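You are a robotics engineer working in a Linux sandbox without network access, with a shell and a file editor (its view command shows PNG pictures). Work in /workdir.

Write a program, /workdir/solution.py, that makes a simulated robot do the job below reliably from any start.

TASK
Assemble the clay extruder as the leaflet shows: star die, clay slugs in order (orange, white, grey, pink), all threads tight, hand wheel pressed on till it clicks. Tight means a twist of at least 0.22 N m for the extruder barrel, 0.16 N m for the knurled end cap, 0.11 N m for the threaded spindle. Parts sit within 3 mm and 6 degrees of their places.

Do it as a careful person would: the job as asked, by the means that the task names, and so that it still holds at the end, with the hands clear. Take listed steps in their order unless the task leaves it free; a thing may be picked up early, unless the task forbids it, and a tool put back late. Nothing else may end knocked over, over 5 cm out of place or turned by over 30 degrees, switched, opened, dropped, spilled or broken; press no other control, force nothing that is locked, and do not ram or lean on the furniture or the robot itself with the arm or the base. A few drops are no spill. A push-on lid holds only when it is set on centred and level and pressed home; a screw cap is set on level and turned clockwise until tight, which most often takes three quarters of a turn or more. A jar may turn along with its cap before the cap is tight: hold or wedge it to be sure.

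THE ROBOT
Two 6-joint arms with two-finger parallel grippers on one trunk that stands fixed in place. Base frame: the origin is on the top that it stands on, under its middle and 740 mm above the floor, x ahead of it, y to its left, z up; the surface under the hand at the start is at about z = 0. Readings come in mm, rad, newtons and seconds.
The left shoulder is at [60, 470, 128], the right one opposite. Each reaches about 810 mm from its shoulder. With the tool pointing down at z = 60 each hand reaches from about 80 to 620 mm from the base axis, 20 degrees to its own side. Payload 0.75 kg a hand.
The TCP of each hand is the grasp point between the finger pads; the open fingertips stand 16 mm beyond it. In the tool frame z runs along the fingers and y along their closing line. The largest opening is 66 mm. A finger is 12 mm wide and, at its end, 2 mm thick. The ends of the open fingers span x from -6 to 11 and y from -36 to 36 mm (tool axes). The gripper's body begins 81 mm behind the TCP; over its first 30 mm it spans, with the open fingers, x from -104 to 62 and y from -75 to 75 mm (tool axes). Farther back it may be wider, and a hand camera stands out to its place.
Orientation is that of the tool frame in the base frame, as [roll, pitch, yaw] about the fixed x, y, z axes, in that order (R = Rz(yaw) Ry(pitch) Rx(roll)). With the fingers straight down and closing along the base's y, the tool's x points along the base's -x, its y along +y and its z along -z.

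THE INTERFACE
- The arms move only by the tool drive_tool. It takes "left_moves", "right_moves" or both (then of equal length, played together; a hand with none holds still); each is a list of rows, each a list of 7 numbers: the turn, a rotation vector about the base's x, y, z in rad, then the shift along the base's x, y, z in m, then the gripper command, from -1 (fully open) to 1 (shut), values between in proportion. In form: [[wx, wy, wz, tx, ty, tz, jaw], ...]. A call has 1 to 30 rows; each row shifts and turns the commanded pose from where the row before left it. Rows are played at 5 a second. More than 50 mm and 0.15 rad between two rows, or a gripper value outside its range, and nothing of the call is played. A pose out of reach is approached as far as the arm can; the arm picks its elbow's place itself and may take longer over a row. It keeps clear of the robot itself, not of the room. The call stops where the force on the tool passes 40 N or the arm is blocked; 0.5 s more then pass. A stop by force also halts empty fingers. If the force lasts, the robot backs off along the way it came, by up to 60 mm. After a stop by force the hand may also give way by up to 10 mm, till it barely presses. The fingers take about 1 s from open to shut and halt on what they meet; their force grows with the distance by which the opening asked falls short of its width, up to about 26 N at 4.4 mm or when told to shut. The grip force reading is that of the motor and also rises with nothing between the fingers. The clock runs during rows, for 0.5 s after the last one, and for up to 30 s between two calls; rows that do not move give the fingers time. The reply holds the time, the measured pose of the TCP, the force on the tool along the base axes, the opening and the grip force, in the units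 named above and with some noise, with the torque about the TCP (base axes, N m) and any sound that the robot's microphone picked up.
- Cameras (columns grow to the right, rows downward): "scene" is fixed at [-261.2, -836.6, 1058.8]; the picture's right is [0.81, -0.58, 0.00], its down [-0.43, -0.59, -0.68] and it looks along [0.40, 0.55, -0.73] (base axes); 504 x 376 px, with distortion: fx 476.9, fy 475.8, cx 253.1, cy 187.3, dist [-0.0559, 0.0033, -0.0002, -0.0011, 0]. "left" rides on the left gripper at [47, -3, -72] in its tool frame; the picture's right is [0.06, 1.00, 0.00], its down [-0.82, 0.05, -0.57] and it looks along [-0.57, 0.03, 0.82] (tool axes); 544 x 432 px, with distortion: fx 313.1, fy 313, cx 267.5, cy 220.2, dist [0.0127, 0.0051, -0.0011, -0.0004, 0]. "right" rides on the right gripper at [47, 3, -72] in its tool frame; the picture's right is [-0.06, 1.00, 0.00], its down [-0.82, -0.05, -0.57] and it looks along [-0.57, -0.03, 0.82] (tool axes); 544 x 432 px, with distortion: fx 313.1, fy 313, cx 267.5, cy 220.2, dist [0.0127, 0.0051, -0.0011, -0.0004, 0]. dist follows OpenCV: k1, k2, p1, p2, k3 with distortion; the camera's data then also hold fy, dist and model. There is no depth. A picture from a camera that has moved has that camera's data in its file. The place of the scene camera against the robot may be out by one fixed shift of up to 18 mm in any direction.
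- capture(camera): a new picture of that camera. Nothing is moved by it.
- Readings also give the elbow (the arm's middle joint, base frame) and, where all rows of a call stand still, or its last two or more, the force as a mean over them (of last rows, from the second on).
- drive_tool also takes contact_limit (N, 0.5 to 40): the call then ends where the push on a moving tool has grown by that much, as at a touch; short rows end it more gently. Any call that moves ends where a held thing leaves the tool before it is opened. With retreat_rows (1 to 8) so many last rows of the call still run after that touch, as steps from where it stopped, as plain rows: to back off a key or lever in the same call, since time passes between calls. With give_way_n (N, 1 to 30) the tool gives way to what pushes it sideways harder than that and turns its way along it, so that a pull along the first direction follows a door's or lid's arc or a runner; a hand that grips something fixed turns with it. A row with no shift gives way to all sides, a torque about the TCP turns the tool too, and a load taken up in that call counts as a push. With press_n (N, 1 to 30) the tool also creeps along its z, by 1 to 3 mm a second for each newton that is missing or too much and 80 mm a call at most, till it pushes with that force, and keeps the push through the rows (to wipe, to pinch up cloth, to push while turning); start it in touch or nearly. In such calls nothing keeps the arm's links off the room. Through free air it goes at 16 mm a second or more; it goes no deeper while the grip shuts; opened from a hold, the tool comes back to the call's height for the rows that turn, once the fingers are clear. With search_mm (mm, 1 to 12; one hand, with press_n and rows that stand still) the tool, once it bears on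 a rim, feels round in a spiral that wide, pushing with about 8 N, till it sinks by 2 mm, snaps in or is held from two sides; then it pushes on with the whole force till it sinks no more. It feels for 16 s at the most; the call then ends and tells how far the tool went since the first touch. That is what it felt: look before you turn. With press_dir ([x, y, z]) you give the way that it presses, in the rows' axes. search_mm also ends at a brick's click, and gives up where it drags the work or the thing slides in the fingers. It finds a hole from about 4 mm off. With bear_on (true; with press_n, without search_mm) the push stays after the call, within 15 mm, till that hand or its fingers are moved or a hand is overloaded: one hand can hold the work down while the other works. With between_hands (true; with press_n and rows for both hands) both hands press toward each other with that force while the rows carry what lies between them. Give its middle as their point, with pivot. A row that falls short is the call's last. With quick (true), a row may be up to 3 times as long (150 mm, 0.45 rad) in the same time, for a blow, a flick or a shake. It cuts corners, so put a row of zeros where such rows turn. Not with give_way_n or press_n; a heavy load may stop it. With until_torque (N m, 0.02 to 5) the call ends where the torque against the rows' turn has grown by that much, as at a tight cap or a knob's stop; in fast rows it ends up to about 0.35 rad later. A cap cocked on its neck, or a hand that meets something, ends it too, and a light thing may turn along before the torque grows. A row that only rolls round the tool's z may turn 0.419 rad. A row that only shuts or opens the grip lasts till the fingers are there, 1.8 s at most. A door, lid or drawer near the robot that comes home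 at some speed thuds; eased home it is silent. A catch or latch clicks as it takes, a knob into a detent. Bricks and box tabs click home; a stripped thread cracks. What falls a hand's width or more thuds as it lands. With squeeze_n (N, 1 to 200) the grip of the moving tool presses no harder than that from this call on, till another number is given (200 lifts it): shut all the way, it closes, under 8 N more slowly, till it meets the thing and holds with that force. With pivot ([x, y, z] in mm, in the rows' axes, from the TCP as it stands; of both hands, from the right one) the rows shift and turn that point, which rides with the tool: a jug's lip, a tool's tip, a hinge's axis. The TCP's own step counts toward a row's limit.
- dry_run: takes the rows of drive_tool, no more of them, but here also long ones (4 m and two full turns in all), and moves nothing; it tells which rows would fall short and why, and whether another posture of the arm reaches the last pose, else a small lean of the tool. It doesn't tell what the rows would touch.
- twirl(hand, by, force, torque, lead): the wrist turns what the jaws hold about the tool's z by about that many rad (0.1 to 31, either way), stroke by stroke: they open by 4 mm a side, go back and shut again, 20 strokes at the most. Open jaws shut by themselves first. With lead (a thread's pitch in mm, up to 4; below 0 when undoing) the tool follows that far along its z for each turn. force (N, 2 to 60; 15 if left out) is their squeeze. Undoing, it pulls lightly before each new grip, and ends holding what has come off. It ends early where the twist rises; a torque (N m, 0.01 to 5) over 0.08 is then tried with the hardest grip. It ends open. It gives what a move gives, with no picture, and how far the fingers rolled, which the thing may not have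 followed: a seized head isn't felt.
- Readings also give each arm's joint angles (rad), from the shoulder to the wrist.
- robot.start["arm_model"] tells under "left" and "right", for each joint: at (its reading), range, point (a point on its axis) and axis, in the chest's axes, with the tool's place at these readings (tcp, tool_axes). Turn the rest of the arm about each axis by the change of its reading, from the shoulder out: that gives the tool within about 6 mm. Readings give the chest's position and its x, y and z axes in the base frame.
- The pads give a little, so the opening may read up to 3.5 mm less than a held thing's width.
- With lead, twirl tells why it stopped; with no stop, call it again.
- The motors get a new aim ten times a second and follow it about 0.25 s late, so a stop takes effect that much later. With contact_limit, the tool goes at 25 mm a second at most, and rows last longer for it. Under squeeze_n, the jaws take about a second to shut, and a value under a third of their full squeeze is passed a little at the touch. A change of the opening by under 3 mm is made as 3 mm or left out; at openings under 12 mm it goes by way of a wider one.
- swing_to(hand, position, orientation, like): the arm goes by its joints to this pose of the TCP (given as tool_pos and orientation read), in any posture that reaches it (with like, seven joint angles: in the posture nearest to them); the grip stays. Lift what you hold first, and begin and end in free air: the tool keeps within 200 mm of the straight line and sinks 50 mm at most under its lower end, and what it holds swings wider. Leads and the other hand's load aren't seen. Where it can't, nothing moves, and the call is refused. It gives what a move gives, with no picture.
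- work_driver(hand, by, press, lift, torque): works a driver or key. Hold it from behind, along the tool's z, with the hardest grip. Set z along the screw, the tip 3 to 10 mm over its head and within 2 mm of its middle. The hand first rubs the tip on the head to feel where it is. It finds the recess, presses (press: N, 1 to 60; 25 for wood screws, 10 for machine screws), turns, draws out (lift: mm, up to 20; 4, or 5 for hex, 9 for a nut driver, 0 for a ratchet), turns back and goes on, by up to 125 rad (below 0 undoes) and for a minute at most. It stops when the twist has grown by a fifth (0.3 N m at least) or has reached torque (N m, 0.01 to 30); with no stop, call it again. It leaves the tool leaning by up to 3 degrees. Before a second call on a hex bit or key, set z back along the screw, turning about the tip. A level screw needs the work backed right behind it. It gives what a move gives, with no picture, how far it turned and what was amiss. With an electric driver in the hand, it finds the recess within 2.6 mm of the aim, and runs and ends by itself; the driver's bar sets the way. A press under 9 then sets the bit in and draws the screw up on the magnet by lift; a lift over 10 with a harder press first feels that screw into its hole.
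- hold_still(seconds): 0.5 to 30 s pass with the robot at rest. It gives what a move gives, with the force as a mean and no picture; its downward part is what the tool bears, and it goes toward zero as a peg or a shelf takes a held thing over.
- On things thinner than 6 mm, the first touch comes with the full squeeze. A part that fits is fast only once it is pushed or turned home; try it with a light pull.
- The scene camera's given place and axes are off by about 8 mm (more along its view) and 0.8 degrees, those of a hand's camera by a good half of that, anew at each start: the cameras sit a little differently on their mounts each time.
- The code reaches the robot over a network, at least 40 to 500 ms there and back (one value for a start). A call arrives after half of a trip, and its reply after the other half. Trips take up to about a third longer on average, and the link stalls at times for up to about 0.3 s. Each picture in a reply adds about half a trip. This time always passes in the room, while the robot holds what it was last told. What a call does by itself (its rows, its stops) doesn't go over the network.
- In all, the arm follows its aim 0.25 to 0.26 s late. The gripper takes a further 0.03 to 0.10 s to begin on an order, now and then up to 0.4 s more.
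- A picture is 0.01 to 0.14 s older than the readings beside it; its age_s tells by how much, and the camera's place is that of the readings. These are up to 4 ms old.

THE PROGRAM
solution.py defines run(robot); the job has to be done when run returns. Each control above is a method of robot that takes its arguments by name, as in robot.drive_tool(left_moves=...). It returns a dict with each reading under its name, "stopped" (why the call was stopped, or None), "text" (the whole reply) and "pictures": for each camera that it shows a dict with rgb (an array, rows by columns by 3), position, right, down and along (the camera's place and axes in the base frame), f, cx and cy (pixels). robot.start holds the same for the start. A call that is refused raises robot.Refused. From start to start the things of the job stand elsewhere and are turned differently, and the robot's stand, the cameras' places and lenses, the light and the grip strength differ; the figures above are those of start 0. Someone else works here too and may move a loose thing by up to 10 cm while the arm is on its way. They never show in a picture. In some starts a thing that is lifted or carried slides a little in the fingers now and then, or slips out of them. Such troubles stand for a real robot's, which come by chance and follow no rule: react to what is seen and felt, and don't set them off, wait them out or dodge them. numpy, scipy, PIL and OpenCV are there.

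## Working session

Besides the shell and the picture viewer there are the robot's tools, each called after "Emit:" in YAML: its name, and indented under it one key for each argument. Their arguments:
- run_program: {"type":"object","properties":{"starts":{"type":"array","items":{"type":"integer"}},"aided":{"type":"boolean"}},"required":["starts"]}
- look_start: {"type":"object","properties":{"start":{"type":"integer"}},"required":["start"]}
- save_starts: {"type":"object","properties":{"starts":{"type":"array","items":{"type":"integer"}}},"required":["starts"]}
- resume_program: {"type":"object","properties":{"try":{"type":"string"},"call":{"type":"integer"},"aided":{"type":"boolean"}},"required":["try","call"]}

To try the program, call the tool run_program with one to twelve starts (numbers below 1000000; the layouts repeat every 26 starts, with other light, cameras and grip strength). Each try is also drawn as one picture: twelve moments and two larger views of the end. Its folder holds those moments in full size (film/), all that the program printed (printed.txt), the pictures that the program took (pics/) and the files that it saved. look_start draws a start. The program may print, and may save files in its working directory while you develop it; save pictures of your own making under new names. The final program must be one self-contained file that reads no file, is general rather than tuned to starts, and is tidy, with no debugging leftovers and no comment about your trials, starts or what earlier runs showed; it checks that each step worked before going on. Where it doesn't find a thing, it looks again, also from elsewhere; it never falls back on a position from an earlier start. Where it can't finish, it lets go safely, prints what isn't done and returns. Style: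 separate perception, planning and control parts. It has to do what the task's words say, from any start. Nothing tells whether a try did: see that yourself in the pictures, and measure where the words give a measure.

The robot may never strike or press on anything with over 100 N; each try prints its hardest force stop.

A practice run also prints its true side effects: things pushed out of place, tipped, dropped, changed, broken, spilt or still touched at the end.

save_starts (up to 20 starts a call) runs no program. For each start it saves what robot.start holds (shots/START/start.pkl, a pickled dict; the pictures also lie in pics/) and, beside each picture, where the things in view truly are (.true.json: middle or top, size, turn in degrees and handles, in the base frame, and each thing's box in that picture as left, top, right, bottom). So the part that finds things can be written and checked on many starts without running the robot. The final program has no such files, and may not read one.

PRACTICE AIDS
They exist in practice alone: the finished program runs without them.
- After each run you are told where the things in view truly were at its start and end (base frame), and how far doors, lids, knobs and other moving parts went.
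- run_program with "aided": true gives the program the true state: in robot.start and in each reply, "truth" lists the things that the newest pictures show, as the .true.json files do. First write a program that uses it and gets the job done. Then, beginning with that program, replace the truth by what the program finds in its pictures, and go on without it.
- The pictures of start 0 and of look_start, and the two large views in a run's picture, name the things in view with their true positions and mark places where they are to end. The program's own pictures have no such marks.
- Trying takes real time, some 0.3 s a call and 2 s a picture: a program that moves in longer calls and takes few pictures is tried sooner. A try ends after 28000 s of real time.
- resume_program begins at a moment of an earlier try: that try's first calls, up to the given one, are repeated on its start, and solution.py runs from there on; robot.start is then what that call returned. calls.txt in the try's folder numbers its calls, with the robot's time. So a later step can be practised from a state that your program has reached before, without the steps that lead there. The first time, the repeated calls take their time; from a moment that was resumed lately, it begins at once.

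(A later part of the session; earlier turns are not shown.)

Emit:
run_program:
  starts: [85,86,87,88,89,90,91,92,93,94]

```text
start 85: the program ran to its end; ended at 1436 s after 687 calls; force stops 0; side effects: none; picture: runs/058_start85/film.png
truly, at the start (base frame, mm): cast extruder stand middle [351.0, 0.0, 31.0], turned -90.0 degrees; six-sided die holder middle [291.0, 160.0, 27.0], turned -90.0 degrees; star die middle [202.0, 274.0, 12.0], turned 112.0 degrees; orange clay slug middle [188.0, -48.0, 13.0], turned -87.0 degrees; white clay slug middle [298.0, -176.0, 17.0], turned -107.0 degrees; grey clay slug middle [146.0, -125.0, 8.0], turned 125.0 degrees; pink clay slug middle [495.0, 60.0, 17.0], turned 142.0 degrees; extruder piston middle [351.0, -326.0, 18.0], turned -176.0 degrees; extruder barrel middle [478.0, -36.0, 26.0], turned -148.0 degrees; knurled end cap middle [472.0, -153.0, 21.0], turned -18.0 degrees; threaded spindle middle [535.0, -264.0, 16.0], turned 18.0 degrees; hand wheel middle [439.0, 334.0, 19.0], turned -96.0 degrees; spindle block middle [441.0, -270.0, 32.0], turned -90.0 degrees; extruder ware board middle [371.0, 0.0, 5.0], turned -90.0 degrees; square die middle [291.0, 325.0, 14.0], turned -90.0 degrees; clay extruder leaflet middle [644.0, 0.0, 133.0], turned -90.0 degrees
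truly, at the end (base frame, mm): cast extruder stand middle [297.0, -156.0, 31.0], turned -91.0 degrees; six-sided die holder middle [298.0, -156.0, 55.0], turned -152.0 degrees; extruder barrel middle [298.0, -156.0, 110.0], turned 117.0 degrees; knurled end cap middle [298.0, -156.0, 159.0], turned -12.0 degrees; hand wheel middle [298.0, -156.0, 252.0], turned 178.0 degrees; square die middle [290.0, 324.0, 14.0], turned -90.0 degrees; spindle block middle [439.0, -273.0, 32.0], turned -90.0 degrees; sealed red paint pot middle [666.0, -427.0, 31.0], turned -78.0 degrees; terracotta pinch bowl middle [666.0, 503.0, 26.0], turned -90.0 degrees
The extruder is assembled.

start 86: the program ran to its end; ended at 1420 s after 733 calls; force stops 0; side effects: none; picture: runs/058_start86/film.png
truly, at the start (base frame, mm): cast extruder stand middle [301.0, 0.0, 31.0], turned -90.0 degrees; six-sided die holder middle [83.0, 88.0, 18.0], turned 31.0 degrees; star die middle [166.0, 85.0, 14.0], turned -100.0 degrees; orange clay slug middle [149.0, -240.0, 14.0], turned 1.0 degrees; white clay slug middle [178.0, -347.0, 17.0], turned 163.0 degrees; grey clay slug middle [255.0, -207.0, 17.0], turned 151.0 degrees; pink clay slug middle [404.0, -50.0, 17.0], turned -57.0 degrees; extruder piston middle [279.0, -345.0, 18.0], turned -133.0 degrees; extruder barrel middle [404.0, 56.0, 26.0], turned 165.0 degrees; knurled end cap middle [312.0, -199.0, 21.0], turned 98.0 degrees; threaded spindle middle [319.0, -285.0, 20.0], turned 116.0 degrees; hand wheel middle [373.0, 328.0, 19.0], turned -25.0 degrees; extruder ware board middle [321.0, 0.0, 5.0], turned -90.0 degrees; spindle block middle [391.0, -270.0, 32.0], turned -90.0 degrees; clay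 extruder leaflet middle [594.0, 0.0, 133.0], turned -90.0 degrees; square die middle [241.0, 325.0, 14.0], turned -90.0 degrees
truly, at the end (base frame, mm): cast extruder stand middle [223.0, -99.0, 31.0], turned -89.0 degrees; six-sided die holder middle [223.0, -99.0, 55.0], turned 29.0 degrees; extruder barrel middle [223.0, -99.0, 110.0], turned -168.0 degrees; knurled end cap middle [223.0, -99.0, 159.0], turned -145.0 degrees; threaded spindle middle [223.0, -99.0, 200.0], turned 120.0 degrees; hand wheel middle [223.0, -99.0, 252.0], turned -97.0 degrees; square die middle [240.0, 324.0, 14.0], turned -90.0 degrees; spindle block middle [387.0, -274.0, 32.0], turned -90.0 degrees; terracotta pinch bowl middle [616.0, 503.0, 26.0], turned -90.0 degrees; sealed green paint pot middle [641.0, -347.0, 31.0], turned -78.0 degrees
Trouble with 'put the white slug in': the white slug slipped out of the right hand
Trouble with 'screw the spindle tight': the spindle slipped out of the right hand
The extruder is assembled.

start 87: the program ran to its end; ended at 1278 s after 596 calls; force stops 0; side effects: none; picture: runs/058_start87/film.png
truly, at the start (base frame, mm): cast extruder stand middle [301.0, 0.0, 31.0], turned -90.0 degrees; six-sided die holder middle [241.0, 160.0, 27.0], turned -90.0 degrees; star die middle [191.0, 222.0, 14.0], turned 146.0 degrees; orange clay slug middle [118.0, -206.0, 8.0], turned -11.0 degrees; white clay slug middle [214.0, -141.0, 17.0], turned -158.0 degrees; grey clay slug middle [197.0, -365.0, 17.0], turned 50.0 degrees; pink clay slug middle [291.0, -160.0, 17.0], turned -90.0 degrees; extruder piston middle [297.0, -346.0, 18.0], turned -111.0 degrees; extruder barrel middle [429.0, -23.0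, 26.0], turned -172.0 degrees; knurled end cap middle [424.0, -112.0, 21.0], turned 123.0 degrees; threaded spindle middle [362.0, -374.0, 20.0], turned -156.0 degrees; hand wheel middle [453.0, 295.0, 19.0], turned -167.0 degrees; extruder ware board middle [321.0, 0.0, 5.0], turned -90.0 degrees; spindle block middle [391.0, -270.0, 32.0], turned -90.0 degrees; clay extruder leaflet middle [598.0, 9.0, 133.0], turned -91.0 degrees; sealed red paint pot middle [616.0, -427.0, 31.0], turned -78.0 degrees
truly, at the end (base frame, mm): cast extruder stand middle [319.0, -135.0, 31.0], turned -86.0 degrees; six-sided die holder middle [319.0, -134.0, 55.0], turned -147.0 degrees; extruder barrel middle [319.0, -134.0, 110.0], turned -124.0 degrees; knurled end cap middle [319.0, -134.0, 159.0], turned 131.0 degrees; threaded spindle middle [319.0, -134.0, 200.0], turned -40.0 degrees; hand wheel middle [319.0, -134.0, 252.0], turned 116.0 degrees; square die middle [241.0, 324.0, 14.0], turned -90.0 degrees; spindle block middle [389.0, -272.0, 32.0], turned -90.0 degrees; sealed red paint pot middle [616.0, -427.0, 31.0], turned -78.0 degrees; sealed green paint pot middle [641.0, -347.0, 31.0], turned -78.0 degrees
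The extruder is assembled.

start 88: the program ran to its end; ended at 1518 s after 649 calls; force stops 0; side effects: none; picture: runs/058_start88/film.png
truly, at the start (base frame, mm): cast extruder stand middle [351.0, 0.0, 31.0], turned -90.0 degrees; six-sided die holder middle [291.0, 160.0, 27.0], turned -90.0 degrees; star die middle [244.0, 239.0, 14.0], turned -124.0 degrees; orange clay slug middle [298.0, 104.0, 17.0], turned -145.0 degrees; white clay slug middle [246.0, -398.0, 17.0], turned -12.0 degrees; pink clay slug middle [382.0, 177.0, 17.0], turned 17.0 degrees; extruder piston middle [359.0, -230.0, 18.0], turned -63.0 degrees; extruder barrel middle [465.0, 18.0, 26.0], turned 103.0 degrees; knurled end cap middle [486.0, -75.0, 21.0], turned 43.0 degrees; threaded spindle middle [533.0, -277.0, 16.0], turned 59.0 degrees; hand wheel middle [454.0, 295.0, 19.0], turned -99.0 degrees; extruder ware board middle [371.0, 0.0, 5.0], turned -90.0 degrees; spindle block middle [441.0, -270.0, 32.0], turned -90.0 degrees; square die middle [291.0, 325.0, 14.0], turned -90.0 degrees; clay extruder leaflet middle [644.0, 0.0, 133.0], turned -90.0 degrees
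truly, at the end (base frame, mm): cast extruder stand middle [292.0, -137.0, 31.0], turned -91.0 degrees; six-sided die holder middle [292.0, -137.0, 55.0], turned -92.0 degrees; extruder barrel middle [292.0, -137.0, 110.0], turned 55.0 degrees; knurled end cap middle [292.0, -137.0, 159.0], turned 45.0 degrees; threaded spindle middle [292.0, -137.0, 200.0], turned -14.0 degrees; hand wheel middle [292.0, -137.0, 252.0], turned -169.0 degrees; square die middle [290.0, 324.0, 14.0], turned -90.0 degrees; spindle block middle [438.0, -274.0, 32.0], turned -89.0 degrees; terracotta pinch bowl middle [666.0, 503.0, 26.0], turned -90.0 degrees; sealed red paint pot middle [666.0, -427.0, 31.0], turned -78.0 degrees
Trouble with 'seat the die holder': the fingers closed to 0 mm, which is not the width of the holder
The extruder is assembled.

start 89: the program ran to its end; ended at 1315 s after 637 calls; force stops 0; side effects: none; picture: runs/058_start89/film.png
truly, at the start (base frame, mm): cast extruder stand middle [345.0, 63.0, 31.0], turned 0.0 degrees; six-sided die holder middle [291.0, 160.0, 27.0], turned -90.0 degrees; star die middle [216.0, 66.0, 14.0], turned 172.0 degrees; orange clay slug middle [275.0, -274.0, 17.0], turned -27.0 degrees; white clay slug middle [320.0, -159.0, 17.0], turned 124.0 degrees; grey clay slug middle [199.0, 17.0, 14.0], turned -29.0 degrees; pink clay slug middle [471.0, -183.0, 17.0], turned -27.0 degrees; extruder piston middle [346.0, -340.0, 18.0], turned 117.0 degrees; extruder barrel middle [469.0, -16.0, 26.0], turned -176.0 degrees; knurled end cap middle [473.0, -107.0, 21.0], turned 101.0 degrees; threaded spindle middle [450.0, -354.0, 20.0], turned -34.0 degrees; hand wheel middle [406.0, 337.0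, 19.0], turned -126.0 degrees; spindle block middle [441.0, -270.0, 32.0], turned -90.0 degrees; extruder ware board middle [371.0, 0.0, 5.0], turned -90.0 degrees; clay extruder leaflet middle [644.0, 0.0, 133.0], turned -90.0 degrees; sealed green paint pot middle [691.0, -347.0, 31.0], turned -78.0 degrees
truly, at the end (base frame, mm): cast extruder stand middle [299.0, -156.0, 31.0], turned 17.0 degrees; six-sided die holder middle [299.0, -156.0, 55.0], turned -165.0 degrees; extruder barrel middle [299.0, -156.0, 110.0], turned 152.0 degrees; knurled end cap middle [299.0, -156.0, 159.0], turned 110.0 degrees; hand wheel middle [299.0, -156.0, 252.0], turned 162.0 degrees; square die middle [290.0, 323.0, 14.0], turned -90.0 degrees; spindle block middle [439.0, -274.0, 32.0], turned -90.0 degrees; sealed red paint pot middle [666.0, -427.0, 31.0], turned -78.0 degrees; terracotta pinch bowl middle [666.0, 503.0, 26.0], turned -90.0 degrees
The extruder is assembled.

start 90: the program ran to its end; ended at 1250 s after 627 calls; force stops 0; side effects: none; picture: runs/058_start90/film.png
truly, at the start (base frame, mm): cast extruder stand middle [374.0, 8.0, 31.0], turned 30.0 degrees; six-sided die holder middle [150.0, 159.0, 18.0], turned 39.0 degrees; star die middle [138.0, -20.0, 5.0], turned -66.0 degrees; orange clay slug middle [219.0, -316.0, 17.0], turned 22.0 degrees; white clay slug middle [320.0, -278.0, 17.0], turned 172.0 degrees; grey clay slug middle [285.0, -122.0, 17.0], turned -148.0 degrees; pink clay slug middle [433.0, -151.0, 17.0], turned 153.0 degrees; extruder piston middle [332.0, -211.0, 18.0], turned -19.0 degrees; extruder barrel middle [507.0, 80.0, 26.0], turned -154.0 degrees; knurled end cap middle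 [480.0, 179.0, 21.0], turned 6.0 degrees; threaded spindle middle [390.0, -363.0, 20.0], turned -54.0 degrees; hand wheel middle [394.0, 277.0, 19.0], turned 28.0 degrees; spindle block middle [441.0, -270.0, 32.0], turned -90.0 degrees; extruder ware board middle [371.0, 0.0, 5.0], turned -90.0 degrees; square die middle [291.0, 325.0, 14.0], turned -90.0 degrees; clay extruder leaflet middle [650.0, -23.0, 133.0], turned -90.0 degrees
truly, at the end (base frame, mm): cast extruder stand middle [312.0, -125.0, 31.0], turned 27.0 degrees; six-sided die holder middle [312.0, -125.0, 55.0], turned 25.0 degrees; extruder barrel middle [312.0, -125.0, 110.0], turned -31.0 degrees; knurled end cap middle [312.0, -125.0, 159.0], turned -57.0 degrees; hand wheel middle [312.0, -125.0, 252.0], turned -31.0 degrees; square die middle [290.0, 323.0, 14.0], turned -90.0 degrees; spindle block middle [438.0, -273.0, 32.0], turned -90.0 degrees; sealed red paint pot middle [666.0, -427.0, 31.0], turned -78.0 degrees
Trouble with 'put the pink slug in': the pink slug slipped out of the right hand
The extruder is assembled.

start 91: the program ran to its end; ended at 1498 s after 619 calls; force stops 0; side effects: none; picture: runs/058_start91/film.png
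truly, at the start (base frame, mm): cast extruder stand middle [351.0, -50.0, 31.0], turned -90.0 degrees; six-sided die holder middle [291.0, 110.0, 27.0], turned -90.0 degrees; star die middle [159.0, 7.0, 5.0], turned -93.0 degrees; orange clay slug middle [112.0, -353.0, 8.0], turned -92.0 degrees; white clay slug middle [262.0, -233.0, 17.0], turned -166.0 degrees; grey clay slug middle [185.0, -338.0, 8.0], turned 99.0 degrees; pink clay slug middle [499.0, -116.0, 17.0], turned 25.0 degrees; extruder piston middle [356.0, -323.0, 18.0], turned 25.0 degrees; extruder barrel middle [471.0, -51.0, 26.0], turned -91.0 degrees; knurled end cap middle [433.0, -176.0, 21.0], turned 22.0 degrees; threaded spindle middle [508.0, -288.0, 20.0], turned -103.0 degrees; hand wheel middle [525.0, 223.0, 19.0], turned 22.0 degrees; spindle block middle [441.0, -320.0, 32.0], turned -90.0 degrees; square die middle [291.0, 275.0, 14.0], turned -90.0 degrees; terracotta pinch bowl middle [666.0, 453.0, 26.0], turned -90.0 degrees; sealed red paint pot middle [666.0, -477.0, 31.0], turned -78.0 degrees
truly, at the end (base frame, mm): cast extruder stand middle [275.0, -135.0, 31.0], turned -90.0 degrees; six-sided die holder middle [275.0, -135.0, 55.0], turned -92.0 degrees; extruder barrel middle [275.0, -135.0, 110.0], turned -37.0 degrees; knurled end cap middle [275.0, -135.0, 159.0], turned 43.0 degrees; threaded spindle middle [275.0, -135.0, 200.0], turned 4.0 degrees; hand wheel middle [275.0, -135.0, 252.0], turned -98.0 degrees; spindle block middle [438.0, -321.0, 32.0], turned -90.0 degrees; square die middle [291.0, 274.0, 14.0], turned -90.0 degrees; terracotta pinch bowl middle [666.0, 453.0, 26.0], turned -90.0 degrees
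Trouble with 'put the star die in': the star die slipped out of the right hand
The extruder is assembled.

start 92: the program ran to its end; ended at 1480 s after 736 calls; force stops 0; side effects: none; picture: runs/058_start92/film.png
truly, at the start (base frame, mm): cast extruder stand middle [351.0, 0.0, 31.0], turned -90.0 degrees; six-sided die holder middle [291.0, 160.0, 27.0], turned -90.0 degrees; star die middle [196.0, 269.0, 10.0], turned -61.0 degrees; orange clay slug middle [286.0, -104.0, 17.0], turned 11.0 degrees; white clay slug middle [148.0, -184.0, 8.0], turned -65.0 degrees; grey clay slug middle [274.0, -321.0, 17.0], turned 18.0 degrees; pink clay slug middle [442.0, -30.0, 17.0], turned 73.0 degrees; extruder piston middle [352.0, -299.0, 18.0], turned -170.0 degrees; extruder barrel middle [482.0, 154.0, 26.0], turned 80.0 degrees; knurled end cap middle [500.0, -127.0, 21.0], turned 51.0 degrees; threaded spindle middle [375.0, -397.0, 20.0], turned -119.0 degrees; hand wheel middle [449.0, 326.0, 19.0], turned 26.0 degrees; spindle block middle [441.0, -270.0, 32.0], turned -90.0 degrees; extruder ware board middle [371.0, 0.0, 5.0], turned -90.0 degrees; square die middle [291.0, 325.0, 14.0], turned -90.0 degrees; clay extruder leaflet middle [644.0, 0.0, 133.0], turned -90.0 degrees
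truly, at the end (base frame, mm): cast extruder stand middle [281.0, -138.0, 31.0], turned -92.0 degrees; six-sided die holder middle [281.0, -138.0, 55.0], turned -153.0 degrees; extruder barrel middle [281.0, -138.0, 110.0], turned -91.0 degrees; knurled end cap middle [281.0, -138.0, 159.0], turned 48.0 degrees; threaded spindle middle [281.0, -138.0, 200.0], turned -24.0 degrees; hand wheel middle [281.0, -138.0, 252.0], turned -47.0 degrees; square die middle [290.0, 324.0, 14.0], turned -90.0 degrees; spindle block middle [438.0, -273.0, 32.0], turned -90.0 degrees; sealed red paint pot middle [666.0, -427.0, 31.0], turned -78.0 degrees; terracotta pinch bowl middle [666.0, 503.0, 26.0], turned -90.0 degrees
The white slug went into the barrel, but is not seen to lie flat at its seat.
The extruder is assembled.

start 93: the program ran to its end; ended at 1139 s after 552 calls; force stops 0; side effects: none; picture: runs/058_start93/film.png
truly, at the start (base frame, mm): cast extruder stand middle [362.0, 61.0, 31.0], turned -1.0 degrees; six-sided die holder middle [291.0, 160.0, 27.0], turned -90.0 degrees; star die middle [224.0, 249.0, 14.0], turned 101.0 degrees; orange clay slug middle [242.0, -70.0, 17.0], turned -5.0 degrees; grey clay slug middle [297.0, -249.0, 17.0], turned -45.0 degrees; pink clay slug middle [344.0, -169.0, 17.0], turned 31.0 degrees; extruder piston middle [350.0, -392.0, 18.0], turned -151.0 degrees; extruder barrel middle [456.0, -80.0, 26.0], turned 177.0 degrees; knurled end cap middle [409.0, -171.0, 21.0], turned -39.0 degrees; threaded spindle middle [379.0, -319.0, 20.0], turned -67.0 degrees; hand wheel middle [408.0, 359.0, 19.0], turned -160.0 degrees; extruder ware board middle [371.0, 0.0, 5.0], turned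 -90.0 degrees; spindle block middle [441.0, -270.0, 32.0], turned -90.0 degrees; square die middle [291.0, 325.0, 14.0], turned -90.0 degrees; clay extruder leaflet middle [645.0, 28.0, 133.0], turned -90.0 degrees
truly, at the end (base frame, mm): cast extruder stand middle [291.0, -139.0, 31.0], turned 10.0 degrees; knurled end cap middle [291.0, -139.0, 159.0], turned -30.0 degrees; threaded spindle middle [291.0, -139.0, 200.0], turned 6.0 degrees; hand wheel middle [291.0, -139.0, 252.0], turned 115.0 degrees; square die middle [290.0, 324.0, 14.0], turned -90.0 degrees; spindle block middle [440.0, -272.0, 32.0], turned -90.0 degrees; sealed red paint pot middle [666.0, -427.0, 31.0], turned -78.0 degrees; terracotta pinch bowl middle [666.0, 503.0, 26.0], turned -90.0 degrees
The extruder is assembled.

start 94: the program ran to its end; ended at 1376 s after 594 calls; force stops 0; side effects: none; picture: runs/058_start94/film.png
truly, at the start (base frame, mm): cast extruder stand middle [355.0, 166.0, 31.0], turned 174.0 degrees; six-sided die holder middle [133.0, 183.0, 18.0], turned -95.0 degrees; star die middle [241.0, 61.0, 14.0], turned -16.0 degrees; orange clay slug middle [240.0, -135.0, 17.0], turned -72.0 degrees; white clay slug middle [320.0, -321.0, 17.0], turned -126.0 degrees; grey clay slug middle [124.0, -27.0, 8.0], turned 121.0 degrees; pink clay slug middle [461.0, -84.0, 17.0], turned 35.0 degrees; extruder piston middle [356.0, -254.0, 18.0], turned -155.0 degrees; extruder barrel middle [470.0, 142.0, 26.0], turned 137.0 degrees; knurled end cap middle [362.0, -169.0, 21.0], turned 50.0 degrees; threaded spindle middle [487.0, -358.0, 20.0], turned -47.0 degrees; hand wheel middle [360.0, 332.0, 19.0], turned -52.0 degrees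; spindle block middle [441.0, -270.0, 32.0], turned -90.0 degrees; extruder ware board middle [371.0, 0.0, 5.0], turned -90.0 degrees; square die middle [291.0, 325.0, 14.0], turned -90.0 degrees; clay extruder leaflet middle [644.0, 0.0, 133.0], turned -90.0 degrees
truly, at the end (base frame, mm): cast extruder stand middle [301.0, -152.0, 31.0], turned 173.0 degrees; threaded spindle middle [301.0, -152.0, 200.0], turned 28.0 degrees; hand wheel middle [301.0, -152.0, 252.0], turned -123.0 degrees; square die middle [291.0, 323.0, 14.0], turned -90.0 degrees; spindle block middle [438.0, -274.0, 32.0], turned -90.0 degrees; sealed red paint pot middle [666.0, -427.0, 31.0], turned -78.0 degrees; terracotta pinch bowl middle [666.0, 503.0, 26.0], turned -90.0 degrees
The extruder is assembled.
```

```bash
cd /workdir/dev; cat sm.py; python3 sm.py 058; ls ../runs/058_start92 | head -80; grep -n "white\|grey" ../runs/058_start92/log.txt | cut -c1-220 | head -40
```

```text
import sys,glob,re,ast,os
import numpy as np
for d in sorted((d for a in sys.argv[1:] for d in glob.glob('/workdir/runs/%s*'%a)),key=lambda d:(d[:17],int(d.split('start')[1]))):
    if not os.path.exists(d+'/log.txt'): continue
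    t=open(d+'/log.txt').read(); ls=t.splitlines()
    done=[l for l in ls if l.startswith('DONE')]
    ck=[l for l in ls if l.startswith('CHECKPOINT')]
    print(d[14:],'done',len(done),'t',ck[-1].split()[5] if ck else '', 'relay',t.count('\nrelay'),'setdown',t.count('\nset down'),'push',t.count('\n  eased'),'flip',t.count('\nTURN OVER'),'surv',len(glob.glob(d+'/w*again.pkl')),'near',len(glob.glob(d+'/w*near.pkl')),
      'tw',' '.join(re.findall(r'most (\S+)',t)),'tube',' '.join('%d/%s'%(float(a),b[1:]) for a,b in re.findall(r'in tube [a-z ]+\[.* +(\S+?) *\] (\S+)',t)),'wheel',' '.join(x.split()[-1] for x in re.findall(r'gauge wheel \[(.*?) *\]',t)))
    for l in ls:
        if l.startswith(('TROUBLE','NUDGE','SLID','  SHORT')) or ('TRUTH MOVED' in l and 'MOVED leaflet' in l) or ('HEARD' in l and 'snap' not in l): print('     ',re.sub(r'\.0\b','',l.strip())[:170])
    p=open(d+'/printed.txt').read().strip().splitlines() if os.path.exists(d+'/printed.txt') else []
    if p and 'assembled' not in p[-1]: print('   =>',p[-1][:110])
058_start85 done 13 t 1431.1 relay 11 setdown 11 push 1 flip 1 surv 0 near 2 tw 0.41 0.44 0.28 tube 1/.92 -7/.83 -4/.80 -3/.74 -2/.75 -1/.69 wheel 
      #355 HEARD thud
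058_start86 done 13 t 1414.9 relay 7 setdown 9 push 1 flip 1 surv 0 near 1 tw 0.35 0.43 0.22 tube 2/.91 -4/.82 -3/.79 -1/.79 -1/.77 -1/.75 wheel 
      SLID barrel
      #317 HEARD thud
      TROUBLE put the white slug in the white slug slipped out of the right hand
      TROUBLE screw the spindle tight the spindle slipped out of the right hand
058_start87 done 13 t 1272.8 relay 7 setdown 8 push 1 flip 0 surv 0 near 2 tw 0.36 0.51 0.33 tube 2/.91 -5/.74 -4/.65 -2/.66 -1/.63 -1/.71 wheel 
      SLID white slug
      SLID white slug
058_start88 done 13 t 1512.4 relay 10 setdown 10 push 1 flip 0 surv 0 near 1 tw 0.37 0.45 0.26 tube 2/.94 -5/.81 -3/.83 -1/.83 -1/.76 -1/.74 wheel 
      TROUBLE seat the die holder the fingers closed to 0 mm, which is not the width of the holder
058_start89 done 13 t 1309.8 relay 9 setdown 9 push 1 flip 1 surv 0 near 2 tw 0.47 0.39 0.25 tube 2/.94 -5/.78 1/.72 -2/.69 -1/.70 -1/.72 wheel 
058_start90 done 13 t 1244.8 relay 7 setdown 9 push 1 flip 0 surv 0 near 1 tw 0.37 0.43 0.30 tube 2/.95 -1/.86 -1/.86 6/.80 0/.80 -1/.73 wheel 
      SLID pink slug
      TROUBLE put the pink slug in the pink slug slipped out of the right hand
058_start91 done 13 t 1492.0 relay 6 setdown 7 push 1 flip 0 surv 0 near 1 tw 0.36 0.39 0.39 tube 0/.96 -3/.81 0/.84 -1/.83 0/.82 -3/.79 wheel 
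      TROUBLE put the star die in the star die slipped out of the right hand
      #306 HEARD thud
058_start92 done 13 t 1475.5 relay 9 setdown 10 push 1 flip 1 surv 2 near 1 tw 0.37 0.37 0.25 tube 2/.95 -2/.82 11/.79 11/.79 -1/.79 1/.81 -2/.74 wheel 
      #321 HEARD thud
      NUDGE white slug 0
058_start93 done 13 t 1133.5 relay 7 setdown 6 push 1 flip 0 surv 0 near 2 tw 0.40 0.39 0.38 tube 2/.95 -4/.82 -3/.83 -2/.83 -1/.79 -2/.78 wheel 
      #256 HEARD thud
058_start94 done 13 t 1370.2 relay 8 setdown 8 push 2 flip 0 surv 0 near 3 tw 0.37 0.37 0.29 tube 0/.97 -1/.89 -4/.87 0/.90 -1/.85 -3/.70 wheel 
calls.txt
film
film.png
log.txt
pics
printed.txt
raw.txt
s01.ck
s02.ck
s03.ck
s04.ck
s05.ck
s06.ck
s07.ck
s08.ck
s09.ck
s10.ck
s11.ck
s12.ck
s13.ck
solution.py
v002_hover_orange_slug.pkl
v003_held_orange_slug.pkl
v004_held_orange_slug.pkl
v005_hover_stand.pkl
v007_hover_holder.pkl
v008_held_holder.pkl
v009_held_holder.pkl
v010_hover_holder.pkl
v011_held_holder.pkl
v012_held_holder.pkl
v013_aim_holder.pkl
v014_held_holder.pkl
v015_gauge_holder.pkl
v016_hover_star_die.pkl
v017_held_star_die.pkl
v018_held_star_die.pkl
v019_hover_star_die.pkl
v020_held_star_die.pkl
v021_held_star_die.pkl
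v022_aim_star_die.pkl
v023_held_star_die.pkl
v024_peek_star_die.pkl
v025_hover_barrel.pkl
v026_held_barrel.pkl
v027_held_barrel.pkl
v028_hover_barrel.pkl
v029_held_barrel.pkl
v030_held_barrel.pkl
v031_aim_barrel.pkl
v032_held_barrel.pkl
v033_gauge_barrel.pkl
v034_gauge_barrel.pkl
v035_gauge_barrel.pkl
v036_held_barrel.pkl
v037_held_barrel.pkl
v038_hover_barrel.pkl
v039_held_barrel.pkl
v040_held_barrel.pkl
v041_hover_barrel.pkl
v042_held_barrel.pkl
v043_held_barrel.pkl
v044_hover_barrel.pkl
v045_held_barrel.pkl
v046_held_barrel.pkl
v047_aim_barrel.pkl
v048_held_barrel.pkl
v049_gauge_barrel.pkl
v050_gauge_barrel.pkl
v051_gauge_barrel.pkl
v052_gauge_barrel.pkl
v053_gauge_barrel.pkl
v054_hover_orange_slug.pkl
v055_held_orange_slug.pkl
v056_held_orange_slug.pkl
v057_aim_orange_slug.pkl
v058_held_orange_slug.pkl
v059_peek_orange_slug.pkl
v060_hover_white_slug.pkl
v061_held_white_slug.pkl
1:FOUND shift 0 stand q0.55 !! at [353.  -2.  31.]; block q0.96 !! at [ 442. -272.   31.]; holder q0.84 !! at [294. 158.  27.]; cap q0.91 !! at [ 501. -130.   21.]; star die q0.87 !! at [200. 267.   9.]; orange slug q0.8
231:hover white slug right [ 150.7 -182.9   78.2] tilt 0.4 yaw -108.3 seen [ 149.4 -185.5   -0. ] tilt 0.0 yaw 72.0 moved [ 0.25 -0.63 -0.1 ] q 0.98 
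251:  peek white slug 
252:  in tube white slug [-0.5  0.  11. ] 0.79
255:NUDGE white slug 0.0 
256:  peek white slug 
257:  in tube white slug [ 0.   0.5 11. ] 0.79
258:FOUND shift 0 white slug MISSING
259:FOUND shift 0 white slug MISSING
260:FOUND shift 0 white slug MISSING
262:DONE put the white slug in
263:hover grey slug right [ 277.5 -321.7   85.4] tilt 0.0 yaw -144.0 seen [ 274.2 -324.     8.5] tilt 0.0 yaw 36.0 moved [-0.88 -1.19 -0.26] q 0.74 
280:  peek grey slug 
281:  in tube grey slug [ 0.   0.5 -1. ] 0.79
283:DONE put the grey slug in
```

```bash
cd /workdir/dev; ls ../runs/058_start92 | grep peek; cat a6.py; sed -n 225,262p ../runs/058_start92/log.txt | grep -v settle | cut -c1-200; cat src/55_measure.py
```

```text
v024_peek_star_die.pkl
v059_peek_orange_slug.pkl
v065_peek_white_slug.pkl
v066_peek_white_slug.pkl
v074_peek_grey_slug.pkl
v083_peek_pink_slug.pkl
v089_peek_piston.pkl
from data import *
ims=[]
for f in sys.argv[2:]:
    l,v,items,t=lv(sys.argv[1]+'/'+f); n,T=items[0]
    uv=visible_outline(SHAPES[n],T,v)[1]; c=apply(T,[0,0,height_of(n)/2]); half=max(30,height_of(n)*.7)
    ims+=[crop(v,c,half,300,text=f+l),crop(v,c,half,300,draw=uv)]
sheet(ims,4)
  lowered tool [ 283.  -139.9  177.1] tilt 1.6 yaw -120.3 F [-0.2, 0.0, 0.5] M [-0.04, 0.0, 0.0] op 26.4
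  #321 HEARD thud
  peek orange slug 
  in tube orange slug [ 0.5  0.5 -2. ] 0.82
CHECKPOINT s06 call 324 t 680.7 cpu 41 06:54:29
DONE put the orange slug in
hover white slug right [ 150.7 -182.9   78.2] tilt 0.4 yaw -108.3 seen [ 149.4 -185.5   -0. ] tilt 0.0 yaw 72.0 moved [ 0.25 -0.63 -0.1 ] q 0.98 
  gripped 26.4 4.1 held [ 1.9 -0.2 22.3] tilt 0.1 yaw -179.8 
    fits 0.47 0.52 0.53 [ 0.3 -0.  21.4] tilt 0.4 yaw -179.8
  in hand [ 0.2 -0.1 21.6] tilt 0.3 yaw -179.8 [ 0. -0. -1.] 0.52 opening 26.4 at [ 149.8 -187.    42.6] tilt 0.4 yaw 71.7 
    fits 0.53 0.53 0.53 [ 0.6 -0.  21.2] tilt 0.5 yaw -179.9
  in hand [ 0.3 -0.1 21.6] tilt 0.3 yaw -179.8 [ 0. -0. -1.] 0.53 opening 26.4 at [ 246.3 -114.2  181.3] tilt 0.1 yaw 60.2 
  aim barrel [ 283.1 -140.2   63.1] tilt 0.0 yaw 86.8 moved [ 0.22 -0.1   0.12] 0.75 
  shade 0.14
    fits 0.62 0.63 0.62 [ 1.   0.2 20.7] tilt 1.2 yaw -180.0
  in hand [ 0.3  0.1 21.5] tilt 0.2 yaw -179.9 [ 0. -0. -1.] 0.62 opening 26.4 at [ 283.2 -137.6  170.6] tilt 0.3 yaw 60.3 
  lowered tool [ 283.6 -138.3  178.5] tilt 0.5 yaw -119.7 F [0.9, 0.5, 0.8] M [-0.02, 0.07, -0.02] op 26.4
  peek white slug 
  in tube white slug [-0.5  0.  11. ] 0.79
NUDGE white slug 0.0 
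  peek white slug 
  in tube white slug [ 0.   0.5 11. ] 0.79
FOUND shift 0 white slug MISSING
FOUND shift 0 white slug MISSING
FOUND shift 0 white slug MISSING
CHECKPOINT s07 call 458 t 884.0 cpu 62 06:57:08
DONE put the white slug in
# ======================================================================================
# Perception: measuring from close by
# ======================================================================================


def turn_to_corners(T, views):
    """The holder's pose with its x axis on a corner of the hexagon, whose tips shine beside the tube."""
    shine = np.zeros(60)
    for view in views:
        points = apply(T, ring(22.6, 16, 360))
        uv = view.project(points)
        facing = (unit(view.eye - points) * unit(points - apply(T, [0, 0, 16]))).sum(1) > 0.05
        white = sample(view.smooth, uv).min(1)
        peaks = (white - np.maximum(np.roll(white, 12), np.roll(white, -12))) * facing * view.shows(uv)
        shine += np.maximum(peaks, 0).reshape(6, 60).sum(0)
    shine = sum(np.roll(shine, k) * (5 - abs(k)) for k in range(-4, 5))
    L('  shine', shine.max(), np.median(shine), shine.argmax())  #DEV
    return T @ pose(R=rot_z(shine.argmax() * DEG))


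def fit_mounted(scene, name, view, spread, others=()):
    """Fits the stand, the block or a part of the extruder about its known pose."""
    others = [*others, *((SHAPES[n], scene.poses[n]) for n in ("stand", *scene.assembled) if n != name)]
    return fit_shape(SHAPES[name], scene.poses[name], [view], spread, others)


def height_in_tube(scene, name, view):
    """How far above its seat a part lies in its tube, by the size of the dark gap about it; None if it isn't seen.

    A slug's own face is in shade, but the wall next to it mirrors its colour.
    """
    logs, radius = np.log(view.smooth.max(2) + 10), SHAPES[name][0].high[0]
    offsets = np.array(list(itertools.product(*[np.arange(-3, 3.1, 0.5)] * 2, np.arange(-24, 20.1))))
    faces = apply(scene.seat(name), height_of(name) * UP) + offsets[:, None]
    lit, gap = (sample(logs, view.project(faces + ring(radius + step, 0, 24)))
                for step in ((0.1, -1.4) if name in SLUGS else (-2.0, -0.3)))
    clarity = np.tanh(1.5 * (lit - gap)).mean(1)
    L('  in tube', name, offsets[clarity.argmax()], '%.2f' % clarity.max())  #DEV
    return offsets[clarity.argmax(), 2] if clarity.max() > 0.55 else None


def shade_in_hand(T, view):
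    """How light a held slug is against the table, as a logarithm."""
    return float(np.median(sample(against_wood(view), view.project(slug_top(T)))[:, 2]))


def fit_held(name, held, view):
    """A held part's pose in the tool frame and how well it fits; it may have slid since it was last seen."""
    pads = view.tool @ pose([PAD_X, 0, 8])
    fits = [fit_shape(SHAPES[name], view.tool @ held, [view], spread, about=pads)
            for spread in ((0.4,) * 6, (2, 0.5, 1, 2, 2, 2), (4, 0.5, 5, 2, 10, 2))]
    L('    fits %.2f %.2f %.2f' % tuple(f[1] for f in fits), P(inverse(view.tool) @ fits[2][0]))  #DEV
    T, support = fits[np.argmax([support - doubt for (_, support), doubt in zip(fits, (0, 0.03, 0.11))])]
    return inverse(view.tool) @ T, support
```

```bash
cd /workdir/dev; python3 a6.py 058_start92 v059 v065 v066 v074 v083 v089
```

```text
(no output)
```

View /workdir/out/a.png

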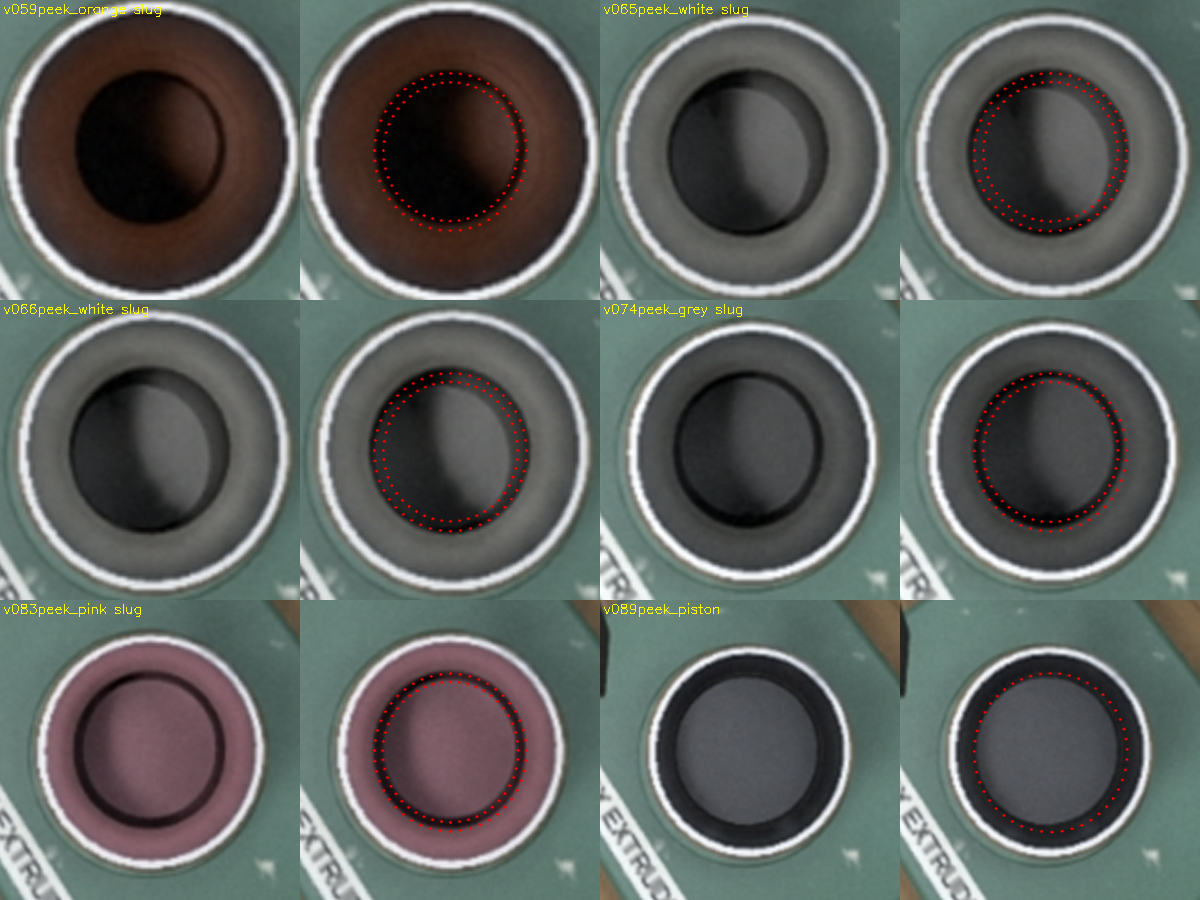

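```bash
cd /workdir/runs; for s in 85 86 87 88 89 90 91 92 93 94; do echo "$s $(head -1 058_start$s/log.txt | grep -o '\(white\|grey\) slug [^;]*' | sed 's/q[0-9.]* !! at//' | tr '\n' ' ') shade: $(grep -o 'shade .*' 058_start$s/log.txt | tr '\n' ' ')"; done; cat /workdir/dev/src/30_things.py
```

```text
85 white slug  [ 305. -176.   17.] grey slug  [ 154. -125.    7.]  shade: shade 0.20 
86 white slug  [ 171. -346.   17.] grey slug  [ 248. -206.   17.]  shade: shade 0.17 
87 white slug  [ 214. -143.   17.] grey slug  [ 195. -366.   17.]  shade: shade -0.01 shade -0.45 shade 0.10 
88 white slug  [ 246. -397.   17.] grey slug  [ 197. -104.   13.]  shade: shade 0.19 
89 white slug  [ 320. -157.   17.] grey slug  [200.  17.  13.]  shade: shade 0.18 
90 white slug  [ 316. -280.   17.] grey slug  [ 282. -124.   17.]  shade: shade 0.17 
91 white slug  [ 262. -231.   17.] grey slug  [ 185. -336.    8.]  shade: shade 0.17 
92 white slug  [ 149. -185.    8.] grey slug  [ 275. -323.   17.]  shade: shade 0.14 
93 white slug  [ 213. -314.   17.] grey slug  [ 294. -249.   16.]  shade: shade 0.17 
94 white slug  [ 313. -322.   17.] grey slug  [118. -27.   7.]  shade: shade 0.15 


# ======================================================================================
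# Models: the things (each stands on its own z = 0, with its axis along z)
# ======================================================================================

BOARD = np.array([330.0, 880.0, 9.0])
SLUGS = ("orange slug", "white slug", "grey slug", "pink slug")
SHAPES = {
    "board": [box((-165, 165), (-440, 440), (0, 9))],
    "leaflet": [Solid([(x, y, z) for x, z in ((0, 0), (195, 0), (195, 265)) for y in (-210, 210)])],
    "block": [box((-40, 40), (-40, 40), (0, 45), rims=[ring(5.3, 45)])],
    "stand": [box((-69.3, 69.3), (-59, 59), (0, 10)),
              Solid(np.vstack([ring(32, 10), ring(32, 44)]), rims=[ring(23.7, 44, 6) @ rot_z(30 * DEG)])],
    "holder": [turned([(22, 16.8), (22, 34), (21.2, 35)], rims=[(19, 35), (10.5, 0)])],
    **dict.fromkeys(("star die", "square die"), [turned([(16, 0), (17, 1), (17, 8), (16, 9)], rims=[(16, 0), (16, 9)])]),
    "barrel": [turned([(16.55, 0), (17.1, 2.5), (17.1, 92.5), (16.55, 95)], rims=[(15.3, 0), (15.3, 95)],
                      bands=[(17.1, 10.7), (17.1, 84.3)])],
    **dict.fromkeys(SLUGS, [turned([(12.45, 0), (14.2, 4), (14.7, 8), (14.2, 12), (12.45, 16)])]),
    "piston": [turned([(13.6, 0), (14, 1.3), (14, 16.7), (13, 18)])],
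    "cap": [turned([(22.3, 0), (22.3, 21.5), (21.3, 23)], rims=[(6.6, 23), (18.95, 0)])],
    "spindle": [turned([(3.5, 0), (4.8, 2), (4.8, 82)]), turned([(13, 82), (14, 83), (14, 95), (13, 96)], rims=[(13, 96)]),
                turned([(4.7, 96), (4.7, 107), (3.8, 108)], rims=[(3.8, 108)])],
    "wheel": [turned([(27, 0), (27, 13.2), (22, 17), (5, 19)])],
}
BARREL_MOUTHS = [cylinder(15.3, 0, 1)], [cylinder(15.3, 94, 95)]
HOLDER_SOLE = [cylinder(20, 0, 1)]
BALANCE = {"barrel": 47.5, "spindle": 71.0}  # where the long parts have their centres of mass


def height_of(name):
    return max(solid.high[2] for solid in SHAPES[name])


def upended(name, T):
    """The pose of a thing in the same place with its ends swapped."""
    return T @ pose([0, 0, height_of(name)], rot_y(np.pi))


@dataclass(frozen=True)
class Part:
    """Where a part goes and how it is handled."""
    base: str  # what it goes in or on
    seat: float  # how high its foot ends over the stand's
    width: float  # between the pads
    height: float
    tips: float  # how high the fingertips stay when it is taken from above
    squeeze: float
    side_holds: tuple  # heights on its axis at which it can be taken from the side
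    either_way_up: bool = False


@dataclass(frozen=True)
class Thread:
    travel: float  # from where the part first rests to its seat
    pitch: float
    tight: float  # the twist that it must take, in N m
    firm: float  # a twist that it takes only at the very end of its thread


# In the leaflet's order.
PARTS = {
    "holder": Part("stand", 28, 44, 35, 21, 20, (25,)),
    "star die": Part("holder", 45, 34, 9, 4.8, 15, (4.5, 6.5), True),
    "barrel": Part("holder", 54, 34, 95, 70, 26, (60, 50, 70), True),
    **{name: Part("barrel", 54 + 16 * i, 27, 16, 4.5, 4, (8.5,), True) for i, name in enumerate(SLUGS)},
    "piston": Part("barrel", 118, 28, 18, 10.0, 15, (9,), True),
    "cap": Part("barrel", 139, 44.5, 23, 7, 20, (12,)),
    "spindle": Part("cap", 137, 28, 108, 80, 26, (89, 62, 50, 36)),
    "wheel": Part("spindle", 233, 54, 19, 3, 26, (8,)),
}
THREADS = {"barrel": Thread(6.5, 2, 0.22, 0.36), "cap": Thread(6, 2, 0.16, 0.34), "spindle": Thread(20.7, 5, 0.11, 0.22)}
SHAFT = 9.6  # the width of the spindle below its collar
BLOCK_FLOOR = 5.0  # how high the spindle's foot stands in the block
```

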